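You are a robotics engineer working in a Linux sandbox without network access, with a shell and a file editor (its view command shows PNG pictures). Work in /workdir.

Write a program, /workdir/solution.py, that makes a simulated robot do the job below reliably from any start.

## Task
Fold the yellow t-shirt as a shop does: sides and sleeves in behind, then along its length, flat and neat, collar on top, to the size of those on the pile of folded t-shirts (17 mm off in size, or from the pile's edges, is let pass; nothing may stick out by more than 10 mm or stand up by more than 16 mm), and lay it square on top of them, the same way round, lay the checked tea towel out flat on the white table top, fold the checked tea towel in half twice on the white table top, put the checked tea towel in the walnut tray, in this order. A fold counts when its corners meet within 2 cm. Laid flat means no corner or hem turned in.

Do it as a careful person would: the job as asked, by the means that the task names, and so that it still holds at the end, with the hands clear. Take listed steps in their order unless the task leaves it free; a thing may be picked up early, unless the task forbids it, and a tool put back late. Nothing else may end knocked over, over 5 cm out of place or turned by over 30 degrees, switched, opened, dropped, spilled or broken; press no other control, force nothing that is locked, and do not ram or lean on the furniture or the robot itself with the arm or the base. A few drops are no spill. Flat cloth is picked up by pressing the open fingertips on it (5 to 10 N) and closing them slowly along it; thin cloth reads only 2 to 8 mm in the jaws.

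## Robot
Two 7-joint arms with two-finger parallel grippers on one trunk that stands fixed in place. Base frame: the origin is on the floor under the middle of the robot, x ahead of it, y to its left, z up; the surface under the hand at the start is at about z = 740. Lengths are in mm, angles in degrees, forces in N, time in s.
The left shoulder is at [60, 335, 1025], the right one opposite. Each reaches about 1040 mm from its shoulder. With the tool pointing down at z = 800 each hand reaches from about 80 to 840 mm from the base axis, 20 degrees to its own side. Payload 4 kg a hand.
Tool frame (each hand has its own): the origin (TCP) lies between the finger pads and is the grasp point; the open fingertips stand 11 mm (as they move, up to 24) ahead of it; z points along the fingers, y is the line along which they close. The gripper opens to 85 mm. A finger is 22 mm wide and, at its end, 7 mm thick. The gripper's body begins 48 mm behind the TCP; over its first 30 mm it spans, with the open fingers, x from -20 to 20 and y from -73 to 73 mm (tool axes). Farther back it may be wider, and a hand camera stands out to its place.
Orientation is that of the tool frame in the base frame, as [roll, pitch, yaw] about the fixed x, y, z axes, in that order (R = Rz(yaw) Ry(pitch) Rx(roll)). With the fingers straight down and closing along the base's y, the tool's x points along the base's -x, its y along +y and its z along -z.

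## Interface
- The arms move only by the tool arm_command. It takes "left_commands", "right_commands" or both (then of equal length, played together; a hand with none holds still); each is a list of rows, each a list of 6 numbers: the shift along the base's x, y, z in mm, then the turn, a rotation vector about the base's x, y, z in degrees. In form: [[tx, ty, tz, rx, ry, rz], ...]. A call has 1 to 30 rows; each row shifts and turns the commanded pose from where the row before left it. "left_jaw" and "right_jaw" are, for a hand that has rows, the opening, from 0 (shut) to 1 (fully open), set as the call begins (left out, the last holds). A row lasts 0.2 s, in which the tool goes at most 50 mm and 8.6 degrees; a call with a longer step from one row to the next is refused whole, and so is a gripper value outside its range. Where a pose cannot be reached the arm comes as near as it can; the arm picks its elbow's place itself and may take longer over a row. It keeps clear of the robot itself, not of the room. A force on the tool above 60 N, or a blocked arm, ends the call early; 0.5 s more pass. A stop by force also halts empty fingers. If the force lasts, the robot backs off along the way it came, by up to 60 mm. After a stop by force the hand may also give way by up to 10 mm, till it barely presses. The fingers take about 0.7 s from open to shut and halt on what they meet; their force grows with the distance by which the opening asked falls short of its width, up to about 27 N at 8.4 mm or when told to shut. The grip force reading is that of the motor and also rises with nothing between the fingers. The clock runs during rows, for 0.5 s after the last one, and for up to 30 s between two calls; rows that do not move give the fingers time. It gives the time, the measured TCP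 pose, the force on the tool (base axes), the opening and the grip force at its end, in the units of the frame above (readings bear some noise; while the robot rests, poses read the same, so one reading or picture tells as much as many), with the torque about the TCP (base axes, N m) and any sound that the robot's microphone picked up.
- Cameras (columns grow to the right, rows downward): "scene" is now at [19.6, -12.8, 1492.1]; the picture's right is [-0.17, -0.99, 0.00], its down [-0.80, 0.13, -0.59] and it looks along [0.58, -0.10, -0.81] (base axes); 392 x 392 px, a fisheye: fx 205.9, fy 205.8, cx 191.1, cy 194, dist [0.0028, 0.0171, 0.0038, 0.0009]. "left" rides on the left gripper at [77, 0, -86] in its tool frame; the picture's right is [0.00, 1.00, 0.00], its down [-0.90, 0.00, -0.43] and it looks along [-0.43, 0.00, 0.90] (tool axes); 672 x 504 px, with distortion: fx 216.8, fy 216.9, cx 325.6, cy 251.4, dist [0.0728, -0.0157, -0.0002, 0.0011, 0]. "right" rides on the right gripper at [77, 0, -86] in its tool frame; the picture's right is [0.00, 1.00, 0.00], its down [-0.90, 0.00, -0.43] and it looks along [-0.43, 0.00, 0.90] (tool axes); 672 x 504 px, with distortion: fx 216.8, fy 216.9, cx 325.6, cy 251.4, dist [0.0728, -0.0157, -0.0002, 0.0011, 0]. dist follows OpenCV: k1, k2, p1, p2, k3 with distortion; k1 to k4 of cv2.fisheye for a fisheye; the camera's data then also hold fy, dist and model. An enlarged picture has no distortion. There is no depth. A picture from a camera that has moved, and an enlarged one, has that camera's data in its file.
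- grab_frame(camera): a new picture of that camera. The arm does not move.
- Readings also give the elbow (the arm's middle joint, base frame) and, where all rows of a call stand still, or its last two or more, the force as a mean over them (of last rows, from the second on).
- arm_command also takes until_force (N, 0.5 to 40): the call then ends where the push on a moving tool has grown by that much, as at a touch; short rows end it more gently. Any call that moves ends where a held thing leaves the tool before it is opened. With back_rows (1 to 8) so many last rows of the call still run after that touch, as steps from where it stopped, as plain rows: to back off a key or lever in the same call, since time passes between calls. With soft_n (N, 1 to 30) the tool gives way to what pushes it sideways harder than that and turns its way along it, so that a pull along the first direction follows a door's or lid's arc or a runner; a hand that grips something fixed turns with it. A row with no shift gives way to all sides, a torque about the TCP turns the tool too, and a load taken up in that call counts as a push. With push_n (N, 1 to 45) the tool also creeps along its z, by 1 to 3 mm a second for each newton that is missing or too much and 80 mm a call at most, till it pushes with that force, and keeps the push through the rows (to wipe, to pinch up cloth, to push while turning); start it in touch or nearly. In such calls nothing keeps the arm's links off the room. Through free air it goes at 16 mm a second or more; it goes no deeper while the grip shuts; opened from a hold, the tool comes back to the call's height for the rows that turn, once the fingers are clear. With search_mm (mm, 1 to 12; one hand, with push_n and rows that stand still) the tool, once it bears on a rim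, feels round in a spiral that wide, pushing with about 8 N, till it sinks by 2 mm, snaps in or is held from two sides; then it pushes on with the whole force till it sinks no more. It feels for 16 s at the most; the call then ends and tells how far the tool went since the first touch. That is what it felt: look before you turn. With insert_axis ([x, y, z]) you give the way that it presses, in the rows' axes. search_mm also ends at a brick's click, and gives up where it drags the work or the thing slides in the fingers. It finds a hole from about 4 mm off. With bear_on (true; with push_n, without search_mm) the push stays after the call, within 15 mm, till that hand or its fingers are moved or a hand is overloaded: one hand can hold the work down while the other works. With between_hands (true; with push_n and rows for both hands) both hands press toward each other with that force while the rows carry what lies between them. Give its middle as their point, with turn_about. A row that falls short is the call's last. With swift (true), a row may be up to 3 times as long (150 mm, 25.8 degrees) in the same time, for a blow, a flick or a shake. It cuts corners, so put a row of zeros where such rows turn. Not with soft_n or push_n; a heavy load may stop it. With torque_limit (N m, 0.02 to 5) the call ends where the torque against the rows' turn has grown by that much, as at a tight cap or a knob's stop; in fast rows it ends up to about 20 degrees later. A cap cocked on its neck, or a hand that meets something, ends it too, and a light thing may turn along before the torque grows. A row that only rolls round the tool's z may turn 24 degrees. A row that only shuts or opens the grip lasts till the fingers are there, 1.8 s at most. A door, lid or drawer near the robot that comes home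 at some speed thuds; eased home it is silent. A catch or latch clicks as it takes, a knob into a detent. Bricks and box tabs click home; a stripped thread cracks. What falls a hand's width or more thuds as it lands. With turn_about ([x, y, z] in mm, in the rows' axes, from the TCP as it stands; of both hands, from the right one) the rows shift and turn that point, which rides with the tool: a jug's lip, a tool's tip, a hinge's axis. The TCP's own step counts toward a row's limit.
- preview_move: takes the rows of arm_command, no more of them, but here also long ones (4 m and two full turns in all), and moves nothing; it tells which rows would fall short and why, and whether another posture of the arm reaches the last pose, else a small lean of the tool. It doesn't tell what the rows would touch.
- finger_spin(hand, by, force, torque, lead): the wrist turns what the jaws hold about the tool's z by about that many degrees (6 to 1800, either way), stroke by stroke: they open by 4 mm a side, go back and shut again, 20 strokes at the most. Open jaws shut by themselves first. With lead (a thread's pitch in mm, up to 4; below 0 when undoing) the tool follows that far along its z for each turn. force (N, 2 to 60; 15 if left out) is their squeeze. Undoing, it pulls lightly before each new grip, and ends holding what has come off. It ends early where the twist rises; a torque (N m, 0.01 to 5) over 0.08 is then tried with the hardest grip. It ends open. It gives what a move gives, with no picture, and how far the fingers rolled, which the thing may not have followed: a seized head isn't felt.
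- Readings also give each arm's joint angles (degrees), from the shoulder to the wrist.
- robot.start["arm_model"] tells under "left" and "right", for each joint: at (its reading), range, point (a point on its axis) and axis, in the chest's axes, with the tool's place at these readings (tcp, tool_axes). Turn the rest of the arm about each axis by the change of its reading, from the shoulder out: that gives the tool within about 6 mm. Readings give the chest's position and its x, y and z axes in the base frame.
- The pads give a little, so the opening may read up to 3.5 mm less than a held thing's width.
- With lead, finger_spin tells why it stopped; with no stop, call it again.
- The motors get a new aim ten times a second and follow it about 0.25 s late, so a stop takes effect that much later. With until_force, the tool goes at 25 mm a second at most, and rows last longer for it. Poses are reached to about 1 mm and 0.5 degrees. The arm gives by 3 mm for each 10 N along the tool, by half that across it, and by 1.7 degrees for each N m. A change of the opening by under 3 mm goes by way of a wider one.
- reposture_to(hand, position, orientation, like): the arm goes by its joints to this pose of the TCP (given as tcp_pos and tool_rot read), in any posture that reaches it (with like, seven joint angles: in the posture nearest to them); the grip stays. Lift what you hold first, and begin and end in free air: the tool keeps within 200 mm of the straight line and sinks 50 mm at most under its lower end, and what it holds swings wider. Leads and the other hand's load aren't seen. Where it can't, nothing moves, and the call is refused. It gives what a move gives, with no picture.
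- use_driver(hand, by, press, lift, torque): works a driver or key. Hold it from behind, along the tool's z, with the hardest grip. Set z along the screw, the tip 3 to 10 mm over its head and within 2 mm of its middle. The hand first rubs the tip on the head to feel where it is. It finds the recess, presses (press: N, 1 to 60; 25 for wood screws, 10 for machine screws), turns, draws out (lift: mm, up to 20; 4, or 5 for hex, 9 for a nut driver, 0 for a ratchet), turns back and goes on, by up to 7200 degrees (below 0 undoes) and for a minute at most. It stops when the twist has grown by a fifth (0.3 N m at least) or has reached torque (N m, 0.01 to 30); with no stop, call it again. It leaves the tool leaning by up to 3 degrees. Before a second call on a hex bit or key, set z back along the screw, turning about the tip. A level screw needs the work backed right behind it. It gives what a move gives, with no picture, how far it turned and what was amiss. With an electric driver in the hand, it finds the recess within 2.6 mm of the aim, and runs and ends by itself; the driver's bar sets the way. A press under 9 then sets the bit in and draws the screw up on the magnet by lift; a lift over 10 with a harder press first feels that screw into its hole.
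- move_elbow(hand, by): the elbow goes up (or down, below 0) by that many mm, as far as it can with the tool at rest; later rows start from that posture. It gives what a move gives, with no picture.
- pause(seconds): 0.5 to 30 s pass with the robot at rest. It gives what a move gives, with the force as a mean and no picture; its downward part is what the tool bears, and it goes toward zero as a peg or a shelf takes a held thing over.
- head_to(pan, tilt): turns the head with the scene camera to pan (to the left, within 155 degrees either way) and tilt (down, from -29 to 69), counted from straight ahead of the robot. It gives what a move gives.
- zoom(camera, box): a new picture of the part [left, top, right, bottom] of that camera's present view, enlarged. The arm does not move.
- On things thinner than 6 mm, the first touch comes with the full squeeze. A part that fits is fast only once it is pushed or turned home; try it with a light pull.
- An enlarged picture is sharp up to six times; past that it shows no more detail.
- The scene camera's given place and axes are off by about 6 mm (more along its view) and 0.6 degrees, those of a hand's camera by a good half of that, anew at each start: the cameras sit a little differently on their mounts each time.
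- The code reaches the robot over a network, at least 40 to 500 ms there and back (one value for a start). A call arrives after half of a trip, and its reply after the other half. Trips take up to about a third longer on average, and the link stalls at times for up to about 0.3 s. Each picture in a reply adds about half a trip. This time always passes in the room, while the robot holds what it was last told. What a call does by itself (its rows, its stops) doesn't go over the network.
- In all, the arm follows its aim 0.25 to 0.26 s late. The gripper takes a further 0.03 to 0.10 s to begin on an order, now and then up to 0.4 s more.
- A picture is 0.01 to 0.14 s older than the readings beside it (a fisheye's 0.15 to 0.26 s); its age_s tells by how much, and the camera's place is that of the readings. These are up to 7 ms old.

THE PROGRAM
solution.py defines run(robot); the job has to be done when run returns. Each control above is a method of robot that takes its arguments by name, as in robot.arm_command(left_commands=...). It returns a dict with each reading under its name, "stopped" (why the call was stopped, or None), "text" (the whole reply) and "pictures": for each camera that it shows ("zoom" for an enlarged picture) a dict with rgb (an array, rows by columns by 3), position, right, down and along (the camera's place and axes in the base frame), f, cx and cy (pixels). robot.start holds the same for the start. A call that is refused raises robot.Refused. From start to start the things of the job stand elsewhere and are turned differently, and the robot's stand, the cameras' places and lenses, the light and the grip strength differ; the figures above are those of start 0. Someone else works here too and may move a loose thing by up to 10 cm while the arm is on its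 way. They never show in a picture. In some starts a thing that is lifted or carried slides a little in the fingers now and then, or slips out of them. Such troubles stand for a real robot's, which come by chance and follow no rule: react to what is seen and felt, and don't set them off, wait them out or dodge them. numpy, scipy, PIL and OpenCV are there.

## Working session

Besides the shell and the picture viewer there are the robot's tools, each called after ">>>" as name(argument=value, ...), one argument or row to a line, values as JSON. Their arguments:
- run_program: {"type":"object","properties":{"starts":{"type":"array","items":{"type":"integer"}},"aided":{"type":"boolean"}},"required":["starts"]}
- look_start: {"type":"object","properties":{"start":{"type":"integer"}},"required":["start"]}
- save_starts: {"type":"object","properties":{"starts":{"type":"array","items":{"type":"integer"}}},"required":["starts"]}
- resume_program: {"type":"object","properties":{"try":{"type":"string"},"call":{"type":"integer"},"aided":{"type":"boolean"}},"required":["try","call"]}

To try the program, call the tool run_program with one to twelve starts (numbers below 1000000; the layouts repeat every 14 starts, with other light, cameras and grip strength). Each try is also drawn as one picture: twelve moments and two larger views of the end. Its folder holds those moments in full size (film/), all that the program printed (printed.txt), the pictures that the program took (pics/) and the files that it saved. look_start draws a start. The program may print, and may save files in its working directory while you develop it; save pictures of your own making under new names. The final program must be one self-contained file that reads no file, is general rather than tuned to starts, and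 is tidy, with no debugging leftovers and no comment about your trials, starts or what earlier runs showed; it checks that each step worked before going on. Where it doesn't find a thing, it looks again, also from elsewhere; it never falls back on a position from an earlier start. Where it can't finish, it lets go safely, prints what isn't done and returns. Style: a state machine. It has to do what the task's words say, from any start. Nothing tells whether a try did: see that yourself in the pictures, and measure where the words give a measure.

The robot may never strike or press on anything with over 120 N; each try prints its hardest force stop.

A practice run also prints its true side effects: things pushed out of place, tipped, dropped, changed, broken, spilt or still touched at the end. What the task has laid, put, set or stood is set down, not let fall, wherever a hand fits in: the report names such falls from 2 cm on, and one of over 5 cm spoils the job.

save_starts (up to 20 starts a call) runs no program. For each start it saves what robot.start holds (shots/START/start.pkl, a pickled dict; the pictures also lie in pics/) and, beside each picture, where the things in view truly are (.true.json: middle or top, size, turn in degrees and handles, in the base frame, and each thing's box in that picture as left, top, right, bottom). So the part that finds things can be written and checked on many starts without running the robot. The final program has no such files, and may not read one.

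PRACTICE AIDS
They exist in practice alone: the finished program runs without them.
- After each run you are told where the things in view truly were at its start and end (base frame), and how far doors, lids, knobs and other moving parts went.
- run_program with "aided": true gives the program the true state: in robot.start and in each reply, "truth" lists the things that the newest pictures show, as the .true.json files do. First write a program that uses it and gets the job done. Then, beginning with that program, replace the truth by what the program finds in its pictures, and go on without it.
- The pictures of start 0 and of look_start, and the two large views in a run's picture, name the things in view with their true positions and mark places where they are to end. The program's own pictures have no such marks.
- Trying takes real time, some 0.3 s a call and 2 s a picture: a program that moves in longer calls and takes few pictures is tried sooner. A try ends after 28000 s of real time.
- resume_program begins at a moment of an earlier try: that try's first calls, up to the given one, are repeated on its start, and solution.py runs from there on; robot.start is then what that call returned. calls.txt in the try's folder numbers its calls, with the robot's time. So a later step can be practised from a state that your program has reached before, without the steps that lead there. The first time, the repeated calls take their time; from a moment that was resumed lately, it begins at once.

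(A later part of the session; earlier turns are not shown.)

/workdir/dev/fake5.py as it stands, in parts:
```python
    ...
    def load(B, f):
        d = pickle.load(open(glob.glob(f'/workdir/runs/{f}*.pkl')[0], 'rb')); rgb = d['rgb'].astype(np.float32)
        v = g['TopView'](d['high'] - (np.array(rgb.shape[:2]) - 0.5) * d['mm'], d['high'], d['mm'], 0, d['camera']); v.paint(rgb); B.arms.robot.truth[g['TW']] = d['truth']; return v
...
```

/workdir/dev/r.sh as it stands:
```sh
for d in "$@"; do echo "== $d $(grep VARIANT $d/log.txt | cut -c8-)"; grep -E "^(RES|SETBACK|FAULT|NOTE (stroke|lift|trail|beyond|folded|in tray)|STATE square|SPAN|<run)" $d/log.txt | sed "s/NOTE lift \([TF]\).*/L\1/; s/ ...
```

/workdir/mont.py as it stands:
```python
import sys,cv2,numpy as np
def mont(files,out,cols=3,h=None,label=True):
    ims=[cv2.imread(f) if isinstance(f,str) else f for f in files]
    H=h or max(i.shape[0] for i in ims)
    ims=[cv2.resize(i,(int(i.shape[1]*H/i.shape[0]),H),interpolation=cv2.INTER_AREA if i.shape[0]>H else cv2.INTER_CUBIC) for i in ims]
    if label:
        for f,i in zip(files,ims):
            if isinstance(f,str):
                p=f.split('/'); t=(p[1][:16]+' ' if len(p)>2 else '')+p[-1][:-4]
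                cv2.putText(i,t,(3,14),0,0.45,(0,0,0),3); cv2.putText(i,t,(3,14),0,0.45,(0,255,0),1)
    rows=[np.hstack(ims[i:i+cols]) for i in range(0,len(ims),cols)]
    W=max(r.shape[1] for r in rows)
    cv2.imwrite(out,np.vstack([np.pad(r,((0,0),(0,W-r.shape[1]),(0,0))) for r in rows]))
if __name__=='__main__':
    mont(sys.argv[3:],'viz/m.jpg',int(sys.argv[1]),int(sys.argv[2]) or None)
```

View /workdir/viz/m.jpg

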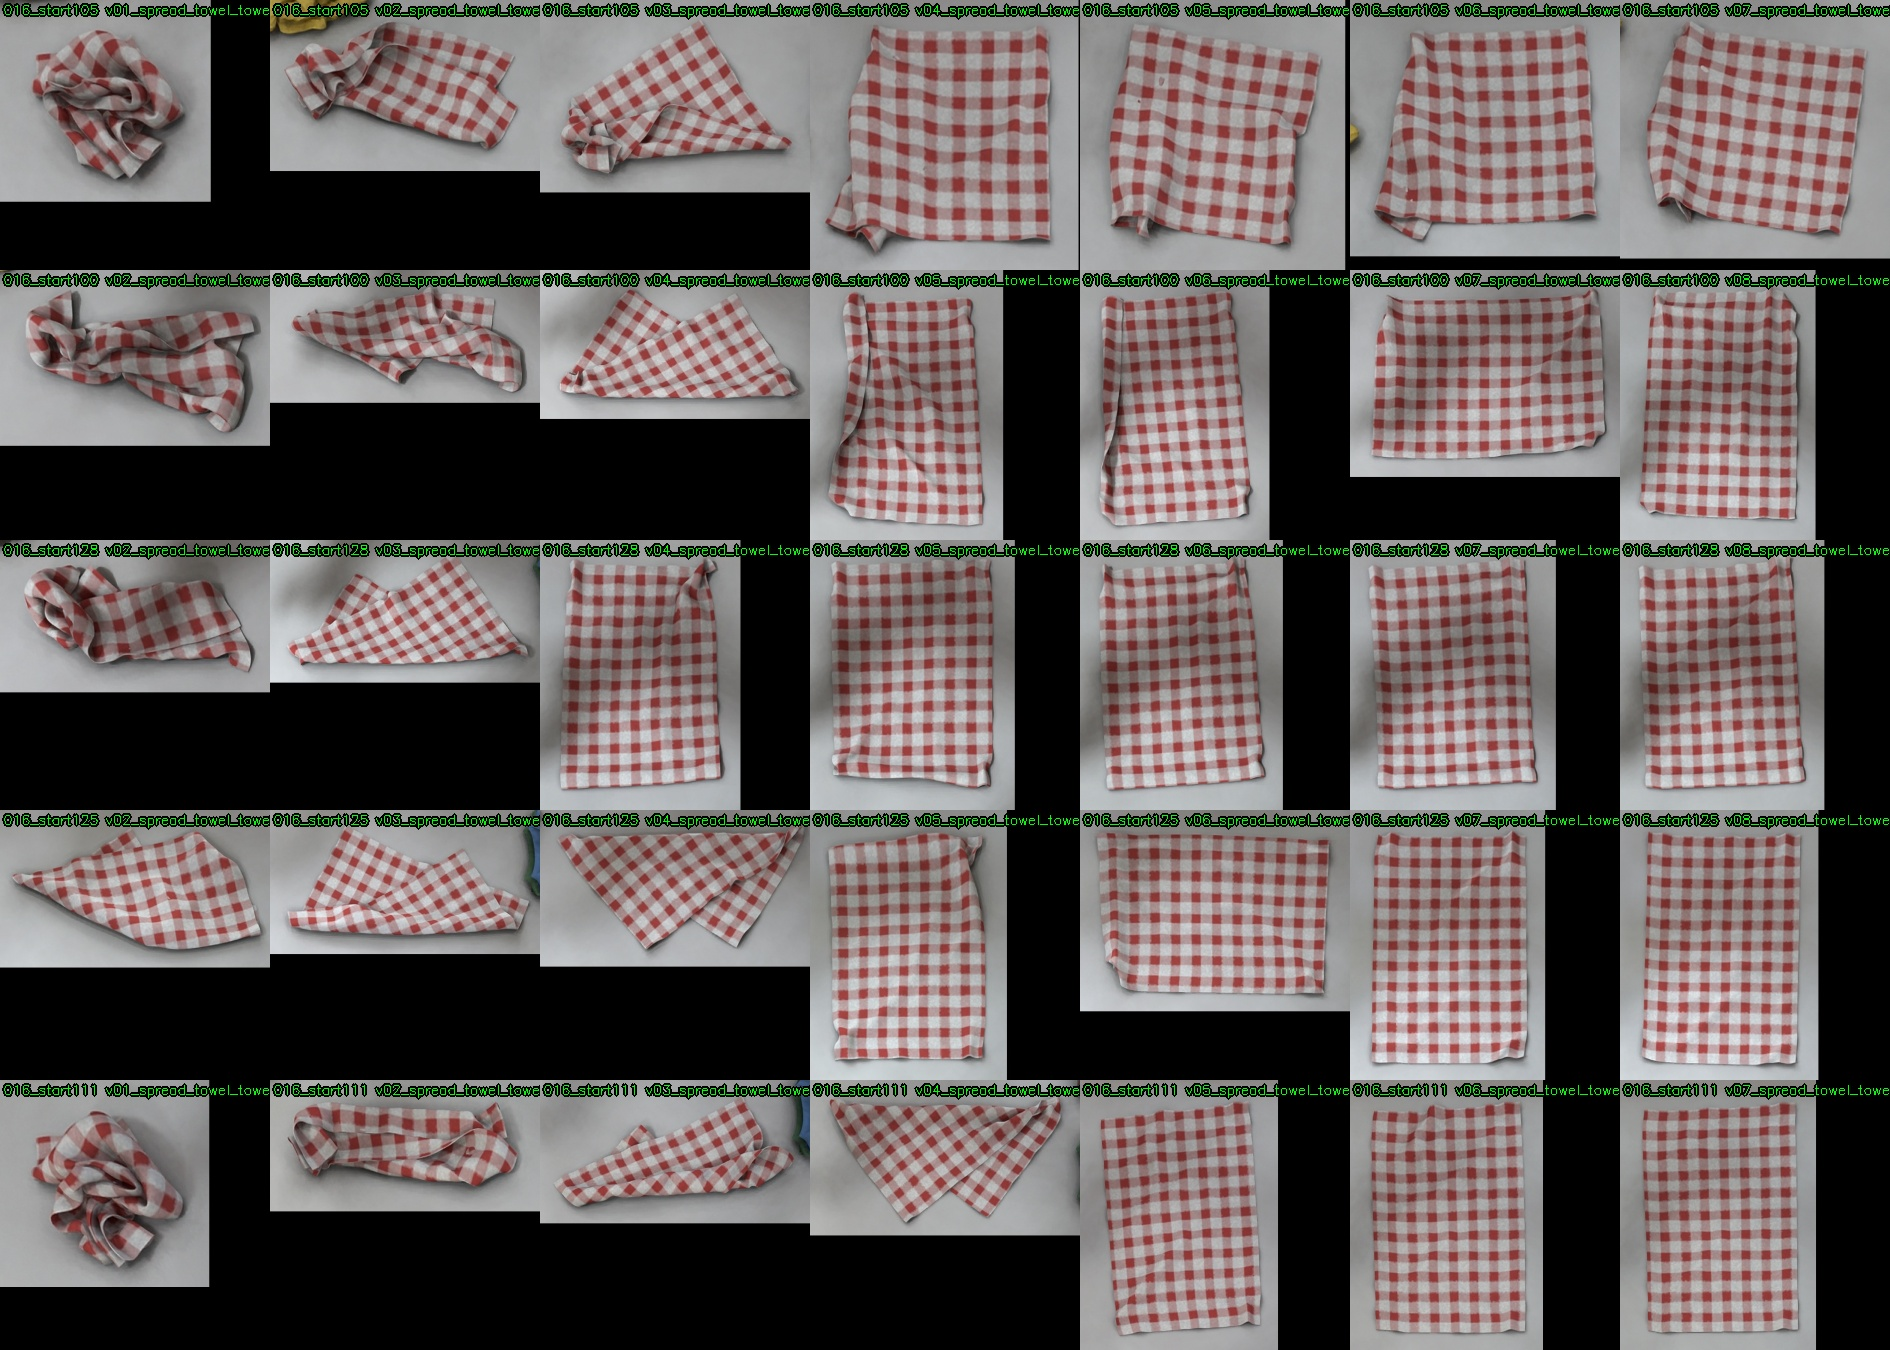

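```bash
cd /workdir && python3 mont.py 5 330 runs/016_start123/v0[7-9]*.jpg runs/016_start123/v10*.jpg runs/016_start111/v12*.jpg runs/016_start125/v0[89]*.jpg runs/016_start125/v10*.jpg runs/016_start111/v09*.jpg runs/016_start111/v10*.jpg runs/016_start133/v0[6-8]*.jpg runs/016_start137/v09*.jpg runs/016_start137/v10*.jpg; for s in 123 125 133 111; do grep -A1 "^PIC" runs/016_start$s/log.txt | grep "  T " | sed -n '6,12p' | cut -c1-150; echo; done; ls runs/016_start111/ | grep -v "^[cv][0-9]"; ls runs/016_start111/film
```

```text
   T checke {'own_corners': [[791, 358, 741], [817, 70, 741], [393, 21, 748], [364, 308, 741]], 'lies_open': 0.99, 'top_z': 750, 'corners': [[364, 308
   T checke {'own_corners': [[851, 371, 741], [869, 78, 741], [441, 43, 750], [424, 329, 741]], 'lies_open': 0.98, 'top_z': 750, 'corners': [[424, 329
   T checke {'own_corners': [[326, 293, 776], [616, 312, 786], [615, 274, 785], [333, 271, 795]], 'lies_open': 0.1, 'top_z': 998, 'corners': [[322, 30
   T checke {'own_corners': [[333, 252, 732], [624, 243, 742], [622, 235, 741], [340, 196, 742]], 'lies_open': 0.52, 'top_z': 757, 'corners': [[333, 2
   T checke {'own_corners': [[616, 240, 747], [621, 244, 741], [620, 236, 741], [452, 116, 752]], 'lies_open': 0.26, 'top_z': 774, 'corners': [[474, 2
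   T checke {'own_corners': [[616, 240, 747], [621, 244, 741], [620, 236, 741], [452, 116, 752]], 'lies_open': 0.26, 'top_z': 774, 'corners': [[474, 2
   T checke {'own_corners': [[616, 240, 747], [621, 244, 741], [620, 236, 741], [452, 116, 752]], 'lies_open': 0.26, 'top_z': 774, 'corners': [[474, 2

   T checke {'own_corners': [[715, 315, 748], [449, 270, 741], [418, -109, 747], [703, -118, 747]], 'lies_open': 0.95, 'top_z': 768, 'corners': [[428,
   T checke {'own_corners': [[462, 228, 746], [470, -61, 751], [896, -65, 742], [898, 216, 743]], 'lies_open': 0.98, 'top_z': 752, 'corners': [[462, 2
   T checke {'own_corners': [[471, 233, 747], [460, -57, 748], [893, -67, 743], [898, 221, 745]], 'lies_open': 0.99, 'top_z': 748, 'corners': [[471, 2
   T checke {'own_corners': [[618, 316, 784], [333, 314, 782], [323, 298, 773], [613, 300, 773]], 'lies_open': 0.08, 'top_z': 991, 'corners': [[332, 3
   T checke {'own_corners': [[619, 240, 754], [329, 244, 742], [331, 240, 715], [613, 247, 741]], 'lies_open': 0.5, 'top_z': 756, 'corners': [[329, 24
   T checke {'own_corners': [[619, 240, 754], [329, 244, 742], [331, 240, 715], [613, 247, 741]], 'lies_open': 0.5, 'top_z': 756, 'corners': [[329, 24

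   T checke {'own_corners': [[469, 257, 741], [467, -37, 748], [901, -29, 742], [896, 260, 742]], 'lies_open': 0.98, 'top_z': 748, 'corners': [[469, 2
   T checke {'own_corners': [[334, 285, 784], [624, 272, 791], [627, 299, 789], [335, 287, 778]], 'lies_open': 0.09, 'top_z': 999, 'corners': [[328, 2
   T checke {'own_corners': [[330, 237, 729], [614, 216, 741], [620, 245, 761], [328, 248, 734]], 'lies_open': 0.5, 'top_z': 763, 'corners': [[328, 24
   T checke {'own_corners': [[330, 237, 729], [614, 216, 741], [620, 245, 761], [328, 248, 734]], 'lies_open': 0.5, 'top_z': 763, 'corners': [[328, 24
   T checke {'own_corners': [[623, 268, 744], [605, -8, 741], [627, -39, 758], [640, 255, 749]], 'lies_open': 0.49, 'top_z': 764, 'corners': [[424, 25
   T checke {'own_corners': [[466, 275, 741], [481, 0, 760], [890, -29, 741], [890, 261, 741]], 'lies_open': 0.98, 'top_z': 760, 'corners': [[481, -10

   T checke {'own_corners': [[430, 234, 741], [427, -54, 743], [863, -44, 746], [852, 237, 741]], 'lies_open': 0.97, 'top_z': 753, 'corners': [[430, 2
   T checke {'own_corners': [[430, 239, 741], [430, -51, 744], [865, -45, 746], [856, 247, 741]], 'lies_open': 0.99, 'top_z': 746, 'corners': [[430, 2
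   T checke {'own_corners': [[337, 287, 778], [627, 280, 787], [630, 292, 792], [340, 288, 772]], 'lies_open': 0.08, 'top_z': 1000, 'corners': [[322, 
   T checke {'own_corners': [[329, 239, 730], [620, 244, 741], [620, 247, 748], [329, 248, 733]], 'lies_open': 0.51, 'top_z': 748, 'corners': [[329, 2
   T checke {'own_corners': [[617, 242, 747], [626, 242, 741], [625, 245, 745], [616, 251, 744]], 'lies_open': 0.26, 'top_z': 756, 'corners': [[468, 3
   T checke {'own_corners': [[617, 242, 747], [626, 242, 741], [625, 245, 745], [616, 251, 744]], 'lies_open': 0.26, 'top_z': 756, 'corners': [[468, 3
   T checke {'own_corners': [[856, 256, 826], [850, 245, 775], [858, 248, 769], [859, 247, 800]], 'lies_open': 0.08, 'top_z': 936, 'corners': [[841, 2

calls.txt
film
film.png
log.txt
pics
printed.txt
solution.py
00_0s.png
01_17s.png
02_39s.png
03_56s.png
04_83s.png
05_105s.png
06_138s.png
07_164s.png
08_210s.png
09_249s.png
10_317s.png
11_361s.png
```

View /workdir/viz/m.jpg

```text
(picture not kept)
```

```bash
cd /workdir
for s in 100 105 109 119; do grep -A3 "NOTE lift True" runs/016_start$s/log.txt | grep -E "NOTE lift|preview" | cut -c1-150 | sed 's/preview_move real.*) /pv /' | tr '\n' ' ' | sed 's/NOTE lift/\n/g' | cut -c1-200; echo; done; cat dev/e9.py; cat dev/fake5.py; python3 - <<'EOF'
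import json,glob
for s in range(14):
    f=glob.glob(f'/workdir/shots/{s}/pics/*scene*.true.json')
    if not f: continue
    d=json.load(open(f[0])); d=d if isinstance(d,list) else d.get('things',d)
    print(s,[(t['name'][:8],[round(v) for v in (t.get('centre') or t.get('top') or [0,0])[:2]],t.get('yaw')) for t in d if 'tray' in t['name'] or 'pile' in t['name'] or 'folded' in t['name']][:3])
EOF
```

```text
 True [[637, 218], [437, 355]] 86 pv every row is in reach 
 True [[478, -16], [900, 8]] 
 True [[528, 272], [478, -16]] 104 pv every row is in reach 
 True [[416, -12], [834, 24]] 123 pv every row is in reach 
 True [[548, -83], [807, -64]] 141 pv every row is in reach 
 True [[489, 252], [477, -25]] 161 pv every row is in reach 


 True [[649, 50], [515, 268]] 65 pv every row is in reach 
 True [[613, -13], [904, -3]] 
 True [[597, 227], [613, -13]] 89 pv every row is in reach 
 True [[689, -36], [737, 236]] 106 pv every row is in reach 
 True [[624, -34], [907, -17]] 
 True [[588, 236], [624, -34]] 127 pv every row is in reach 
 True [[700, -52], [750, 225]] 144 pv every row is in reach 


 True [[682, 163], [667, 414]] 41 pv every row is in reach 
 True [[691, 21], [908, 59]] 
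 True [[648, 259], [691, 21]] 58 pv every row is in reach 
 True [[422, -5], [713, -22]] 85 pv every row is in reach 
 True [[323, 79], [620, 41]] 143 pv every row is in reach 
 True [[329, 78], [619, 41]] 154 pv every row is in reach 
 True [[607, 8], [630, 298]] 178 pv every row is in reach 


 True [[544, -52], [665, 237]] 43 pv every row is in reach 
 True [[612, -12], [914, -21]] 
 True [[665, 324], [612, -12]] 62 pv every row is in reach 
 True [[403, -29], [692, 0]] 111 pv every row is in reach 

class J(DevJob):
    def quick(self):
        b = self.bench; b.state = 'q'; self.arms.withdraw(); b.calibrate(); v = b.overview(); b.pile_height = 42
        self.tray_home = b.see_tray(v); self.pile_home = b.see_pile(v); b.choose_zone(); log('ZONE', b.zone.origin, b.table.origin, b.tray.origin)
    def see(self, tag, th=2):
        self.bench.state = tag; t = self.see_towel(th); T = self.arms.robot.truth[TW]; c = np.array(T['own_corners'])
        log('RES', tag, 'pic', self.bench.k, 'call', self.arms.robot.n, 'open', T['lies_open'], 'top', T['top_z'] - 740, 'own', rnd(c - [0, 0, 740]), 'vis', rnd(t.corners), rnd(t.box.size))
        return t
    def snap(self, *cams):
        for c in cams: self.bench.keep(self.arms.call('zoom', camera=c, box=[190, 170, 460, 400])['pictures']['zoom']['rgb'][:, :, ::-1], c)
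    def fold1(self, over=20):
        b = self.bench; c = self.towel.corners; self.edge = b.spot(0)[0] + 2
        crease, span = between(np.array([c[:2].mean(axis=0), c[2:].mean(axis=0)]), -90)
        b.fold_under(crease, span - 32, Frame((self.edge - over + span / 2, 45), -90), 218, release=6, tilt=28, opening=32, stretch=2)
    def fold2(self, inset=20, tilt=45):
        A = self.arms; t = self.towel; ends = {}
        for h in HANDS:
            near, far = t.extreme(ray(135 * SIDE[h])), t.extreme(ray(45 * SIDE[h])); g = self.edge - 19 - near[0]
            ends[h] = np.array([near + [g, -SIDE[h] * inset], far + [-g - 3, -SIDE[h] * inset]])
        log('ENDS', ends)
        def at(s, z, th, **k):
            return {**{h: pose(e[0] + s * (e[1] - e[0]), z, SIDE[h] * th, (0, -SIDE[h] * (tilt + 30 * np.sin(np.radians(th))))) for h, e in ends.items()}, **k}
        arc = [at(*w, step=25) for w in [(0.02, 22, 15), (0.2, 80, 55), (0.5, 120, 90), (0.8, 82, 125), (0.95, 33, 160), (1, 9, 180)]]
        log('CAN', A.can_follow([at(0, 110, 0), at(0, -6, 0)] + arc))
        A.move(at(0, 110, 0), at(0, 40, 0), jaws=dict.fromkeys(HANDS, 75))
        A.move(at(0, -8, 0, step=5), until_force=6); self.snap(*HANDS)
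        A.move(jaws=dict.fromkeys(HANDS, 0), rest=2); self.snap(*HANDS)
        A.move(*arc); self.snap(*HANDS)
        A.let_go(HANDS, 18, {h: np.array([0, 35 * SIDE[h]]) for h in HANDS}, rise=12)
    def load(self, how):
        b = self.bench; A = self.arms; t = self.towel
        b.slide_tray([np.array([t.border[:, 0].max() + 22 + 100, t.centre[1], 90])]); tray = b.see_tray()
        start = Frame(t.box.origin, 180 + wrap(t.box.angle + 90, 180)); reach = np.mean([t.crossing(start, a)[1] for a in (-75, 75)]) - 9
        goal = Frame(tray.origin, 180 + wrap(tray.angle + 90, 180)).moved(reach); start = start.moved(reach)
        def grab(plan, opening, press):
            p = as_path(plan)[0]; A.hover(p, opening, 60); A.move({h: raised(q, 3) for h, q in p.items()}, rest=1); self.snap(*HANDS); A.move(jaws=dict.fromkeys(HANDS, 0), rest=2); self.snap(*HANDS)
        if how == 1: b.take = grab
        b.carry([(start, 0, 2, 0), (start, -35, 75, 0), (start, -105, 185, 0), (goal, -165, 185, 0), (goal, -125, 135, 0), (goal, -55, 65, 0), (goal, 0, 20, -15), (goal, 4, 45, -15)], t.box.size[0] - 44, opening=36 if how == 1 else 28, settle=4)
        A.withdraw(); b.dump(b.close_view(b.tray.corners(), 40), 'towel'); b.top(b.tray.origin, 170)
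def exp(robot):
    j = J(robot); j.quick(); j.see('flat'); j.fold1(); j.see('f1', 4); j.fold2(); j.see('f2', 8); assert j.towel.area < 45e3; j.bench.top(j.towel.centre, 170); j.load(1)
# dry run of towel experiments with recorded views
import sys, os, cv2, time, glob, pickle, numpy as np
sys.path.insert(0, '/workdir/dev'); from fake import Fake; from fake4 import YC, PILE, TRAY
def go(n):
    d = f'/tmp/fake_start{n}'; os.system(f'rm -rf {d}; mkdir {d}'); os.chdir(d)
    g = {'__name__': 'sol'}; exec(compile(open('/workdir/solution.py').read(), '/workdir/solution.py', 'exec'), g)
    Box = g['Box']; D = g['DevBench']; D.held = D.top = D.calibrate = D.dump = lambda *a: None; L = n % 14; p = PILE[L]
    W = dict(pile=Box(p[:2], p[2] + 90, (223, 182)), tray=Box((850, -300), 90, (270, 194)), i=-1); out = []
    def overview(B): B.arms.withdraw(); B.table = Box((697, YC[L]), 0, (690, 1190)); B.cloth_borders = {}; return 1
    D.overview = overview; g['find_pile'] = lambda *a: W['pile']; g['find_tray'] = lambda *a: W['tray']
    def load(B, f):
        d = pickle.load(open(glob.glob(f'/workdir/runs/{f}*.pkl')[0], 'rb')); rgb = d['rgb'].astype(np.float32)
        v = g['TopView'](d['high'] - (np.array(rgb.shape[:2]) - 0.5) * d['mm'], d['high'], d['mm'], 0, d['camera']); v.paint(rgb); B.arms.robot.truth[g['TW']] = d['truth']; return v
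    D.close_view = lambda B, *a: load(B, '015_start67/v17')
    def look(B, name):
        B.arms.withdraw(); W['i'] += 1
        v = load(B, {'quarter_towel': '015_start67/v03', 'fetch_tray': '015_start67/v10'}.get(B.state) or ['011_start67/v05', '011_start67/v05', '011_start67/v07'][min(2, W['i'])])
        return v, g['towel_mask'](v, B.table)
    D.look = look
    def slide(B, goals): W['tray'] = Box(goals[0][:2], goals[0][2], B.tray.size)
    D.slide_tray = slide; fw = g['Arms'].first_workable
    def first(s, plans): out.append('%.0f' % min([c for c, _ in plans] or [-1])); return fw(s, plans)
    g['Arms'].first_workable = first
    f = Fake(n); g['run'](f); print(n, 'sim %.0f' % f.t, ' '.join(out[:30])); os.system('grep -A22 Traceback log.txt | tail -3; grep -E "^(STATE|NOTE|SETB|FAULT)" log.txt | sed "s/ call.*//; s/STATE//" | head -30 | tr "\\n" " "')
for n in map(int, sys.argv[1:]): go(n)
0 [('linen tr', [647, -79], 111.0), ('walnut t', [647, -79], 111.0)]
1 [('linen tr', [789, -297], -3.0)]
2 [('linen tr', [693, 42], -161.0), ('walnut t', [693, 42], -161.0)]
3 [('linen tr', [769, -449], -178.0), ('folded b', [492, -458], 4.0), ('folded g', [497, -444], 1.0)]
4 [('linen tr', [726, -250], -151.0)]
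5 [('linen tr', [580, -39], -69.0), ('walnut t', [580, -39], -69.0)]
6 [('linen tr', [738, -183], 23.0), ('walnut t', [738, -183], 23.0)]
7 [('linen tr', [788, -356], 76.0), ('folded b', [511, -268], -2.0), ('folded g', [522, -258], -5.0)]
8 [('linen tr', [760, -308], 77.0)]
9 [('linen tr', [684, -15], 107.0), ('walnut t', [684, -15], 107.0), ('folded b', [579, -348], 13.0)]
10 [('linen tr', [558, -193], 8.0), ('walnut t', [558, -193], 8.0)]
11 [('linen tr', [739, -219], 90.0), ('folded b', [475, -215], 2.0), ('folded g', [481, -204], 0.0)]
12 [('linen tr', [755, -424], -100.0)]
13 [('linen tr', [640, 115], -35.0), ('walnut t', [640, 115], -35.0)]
```

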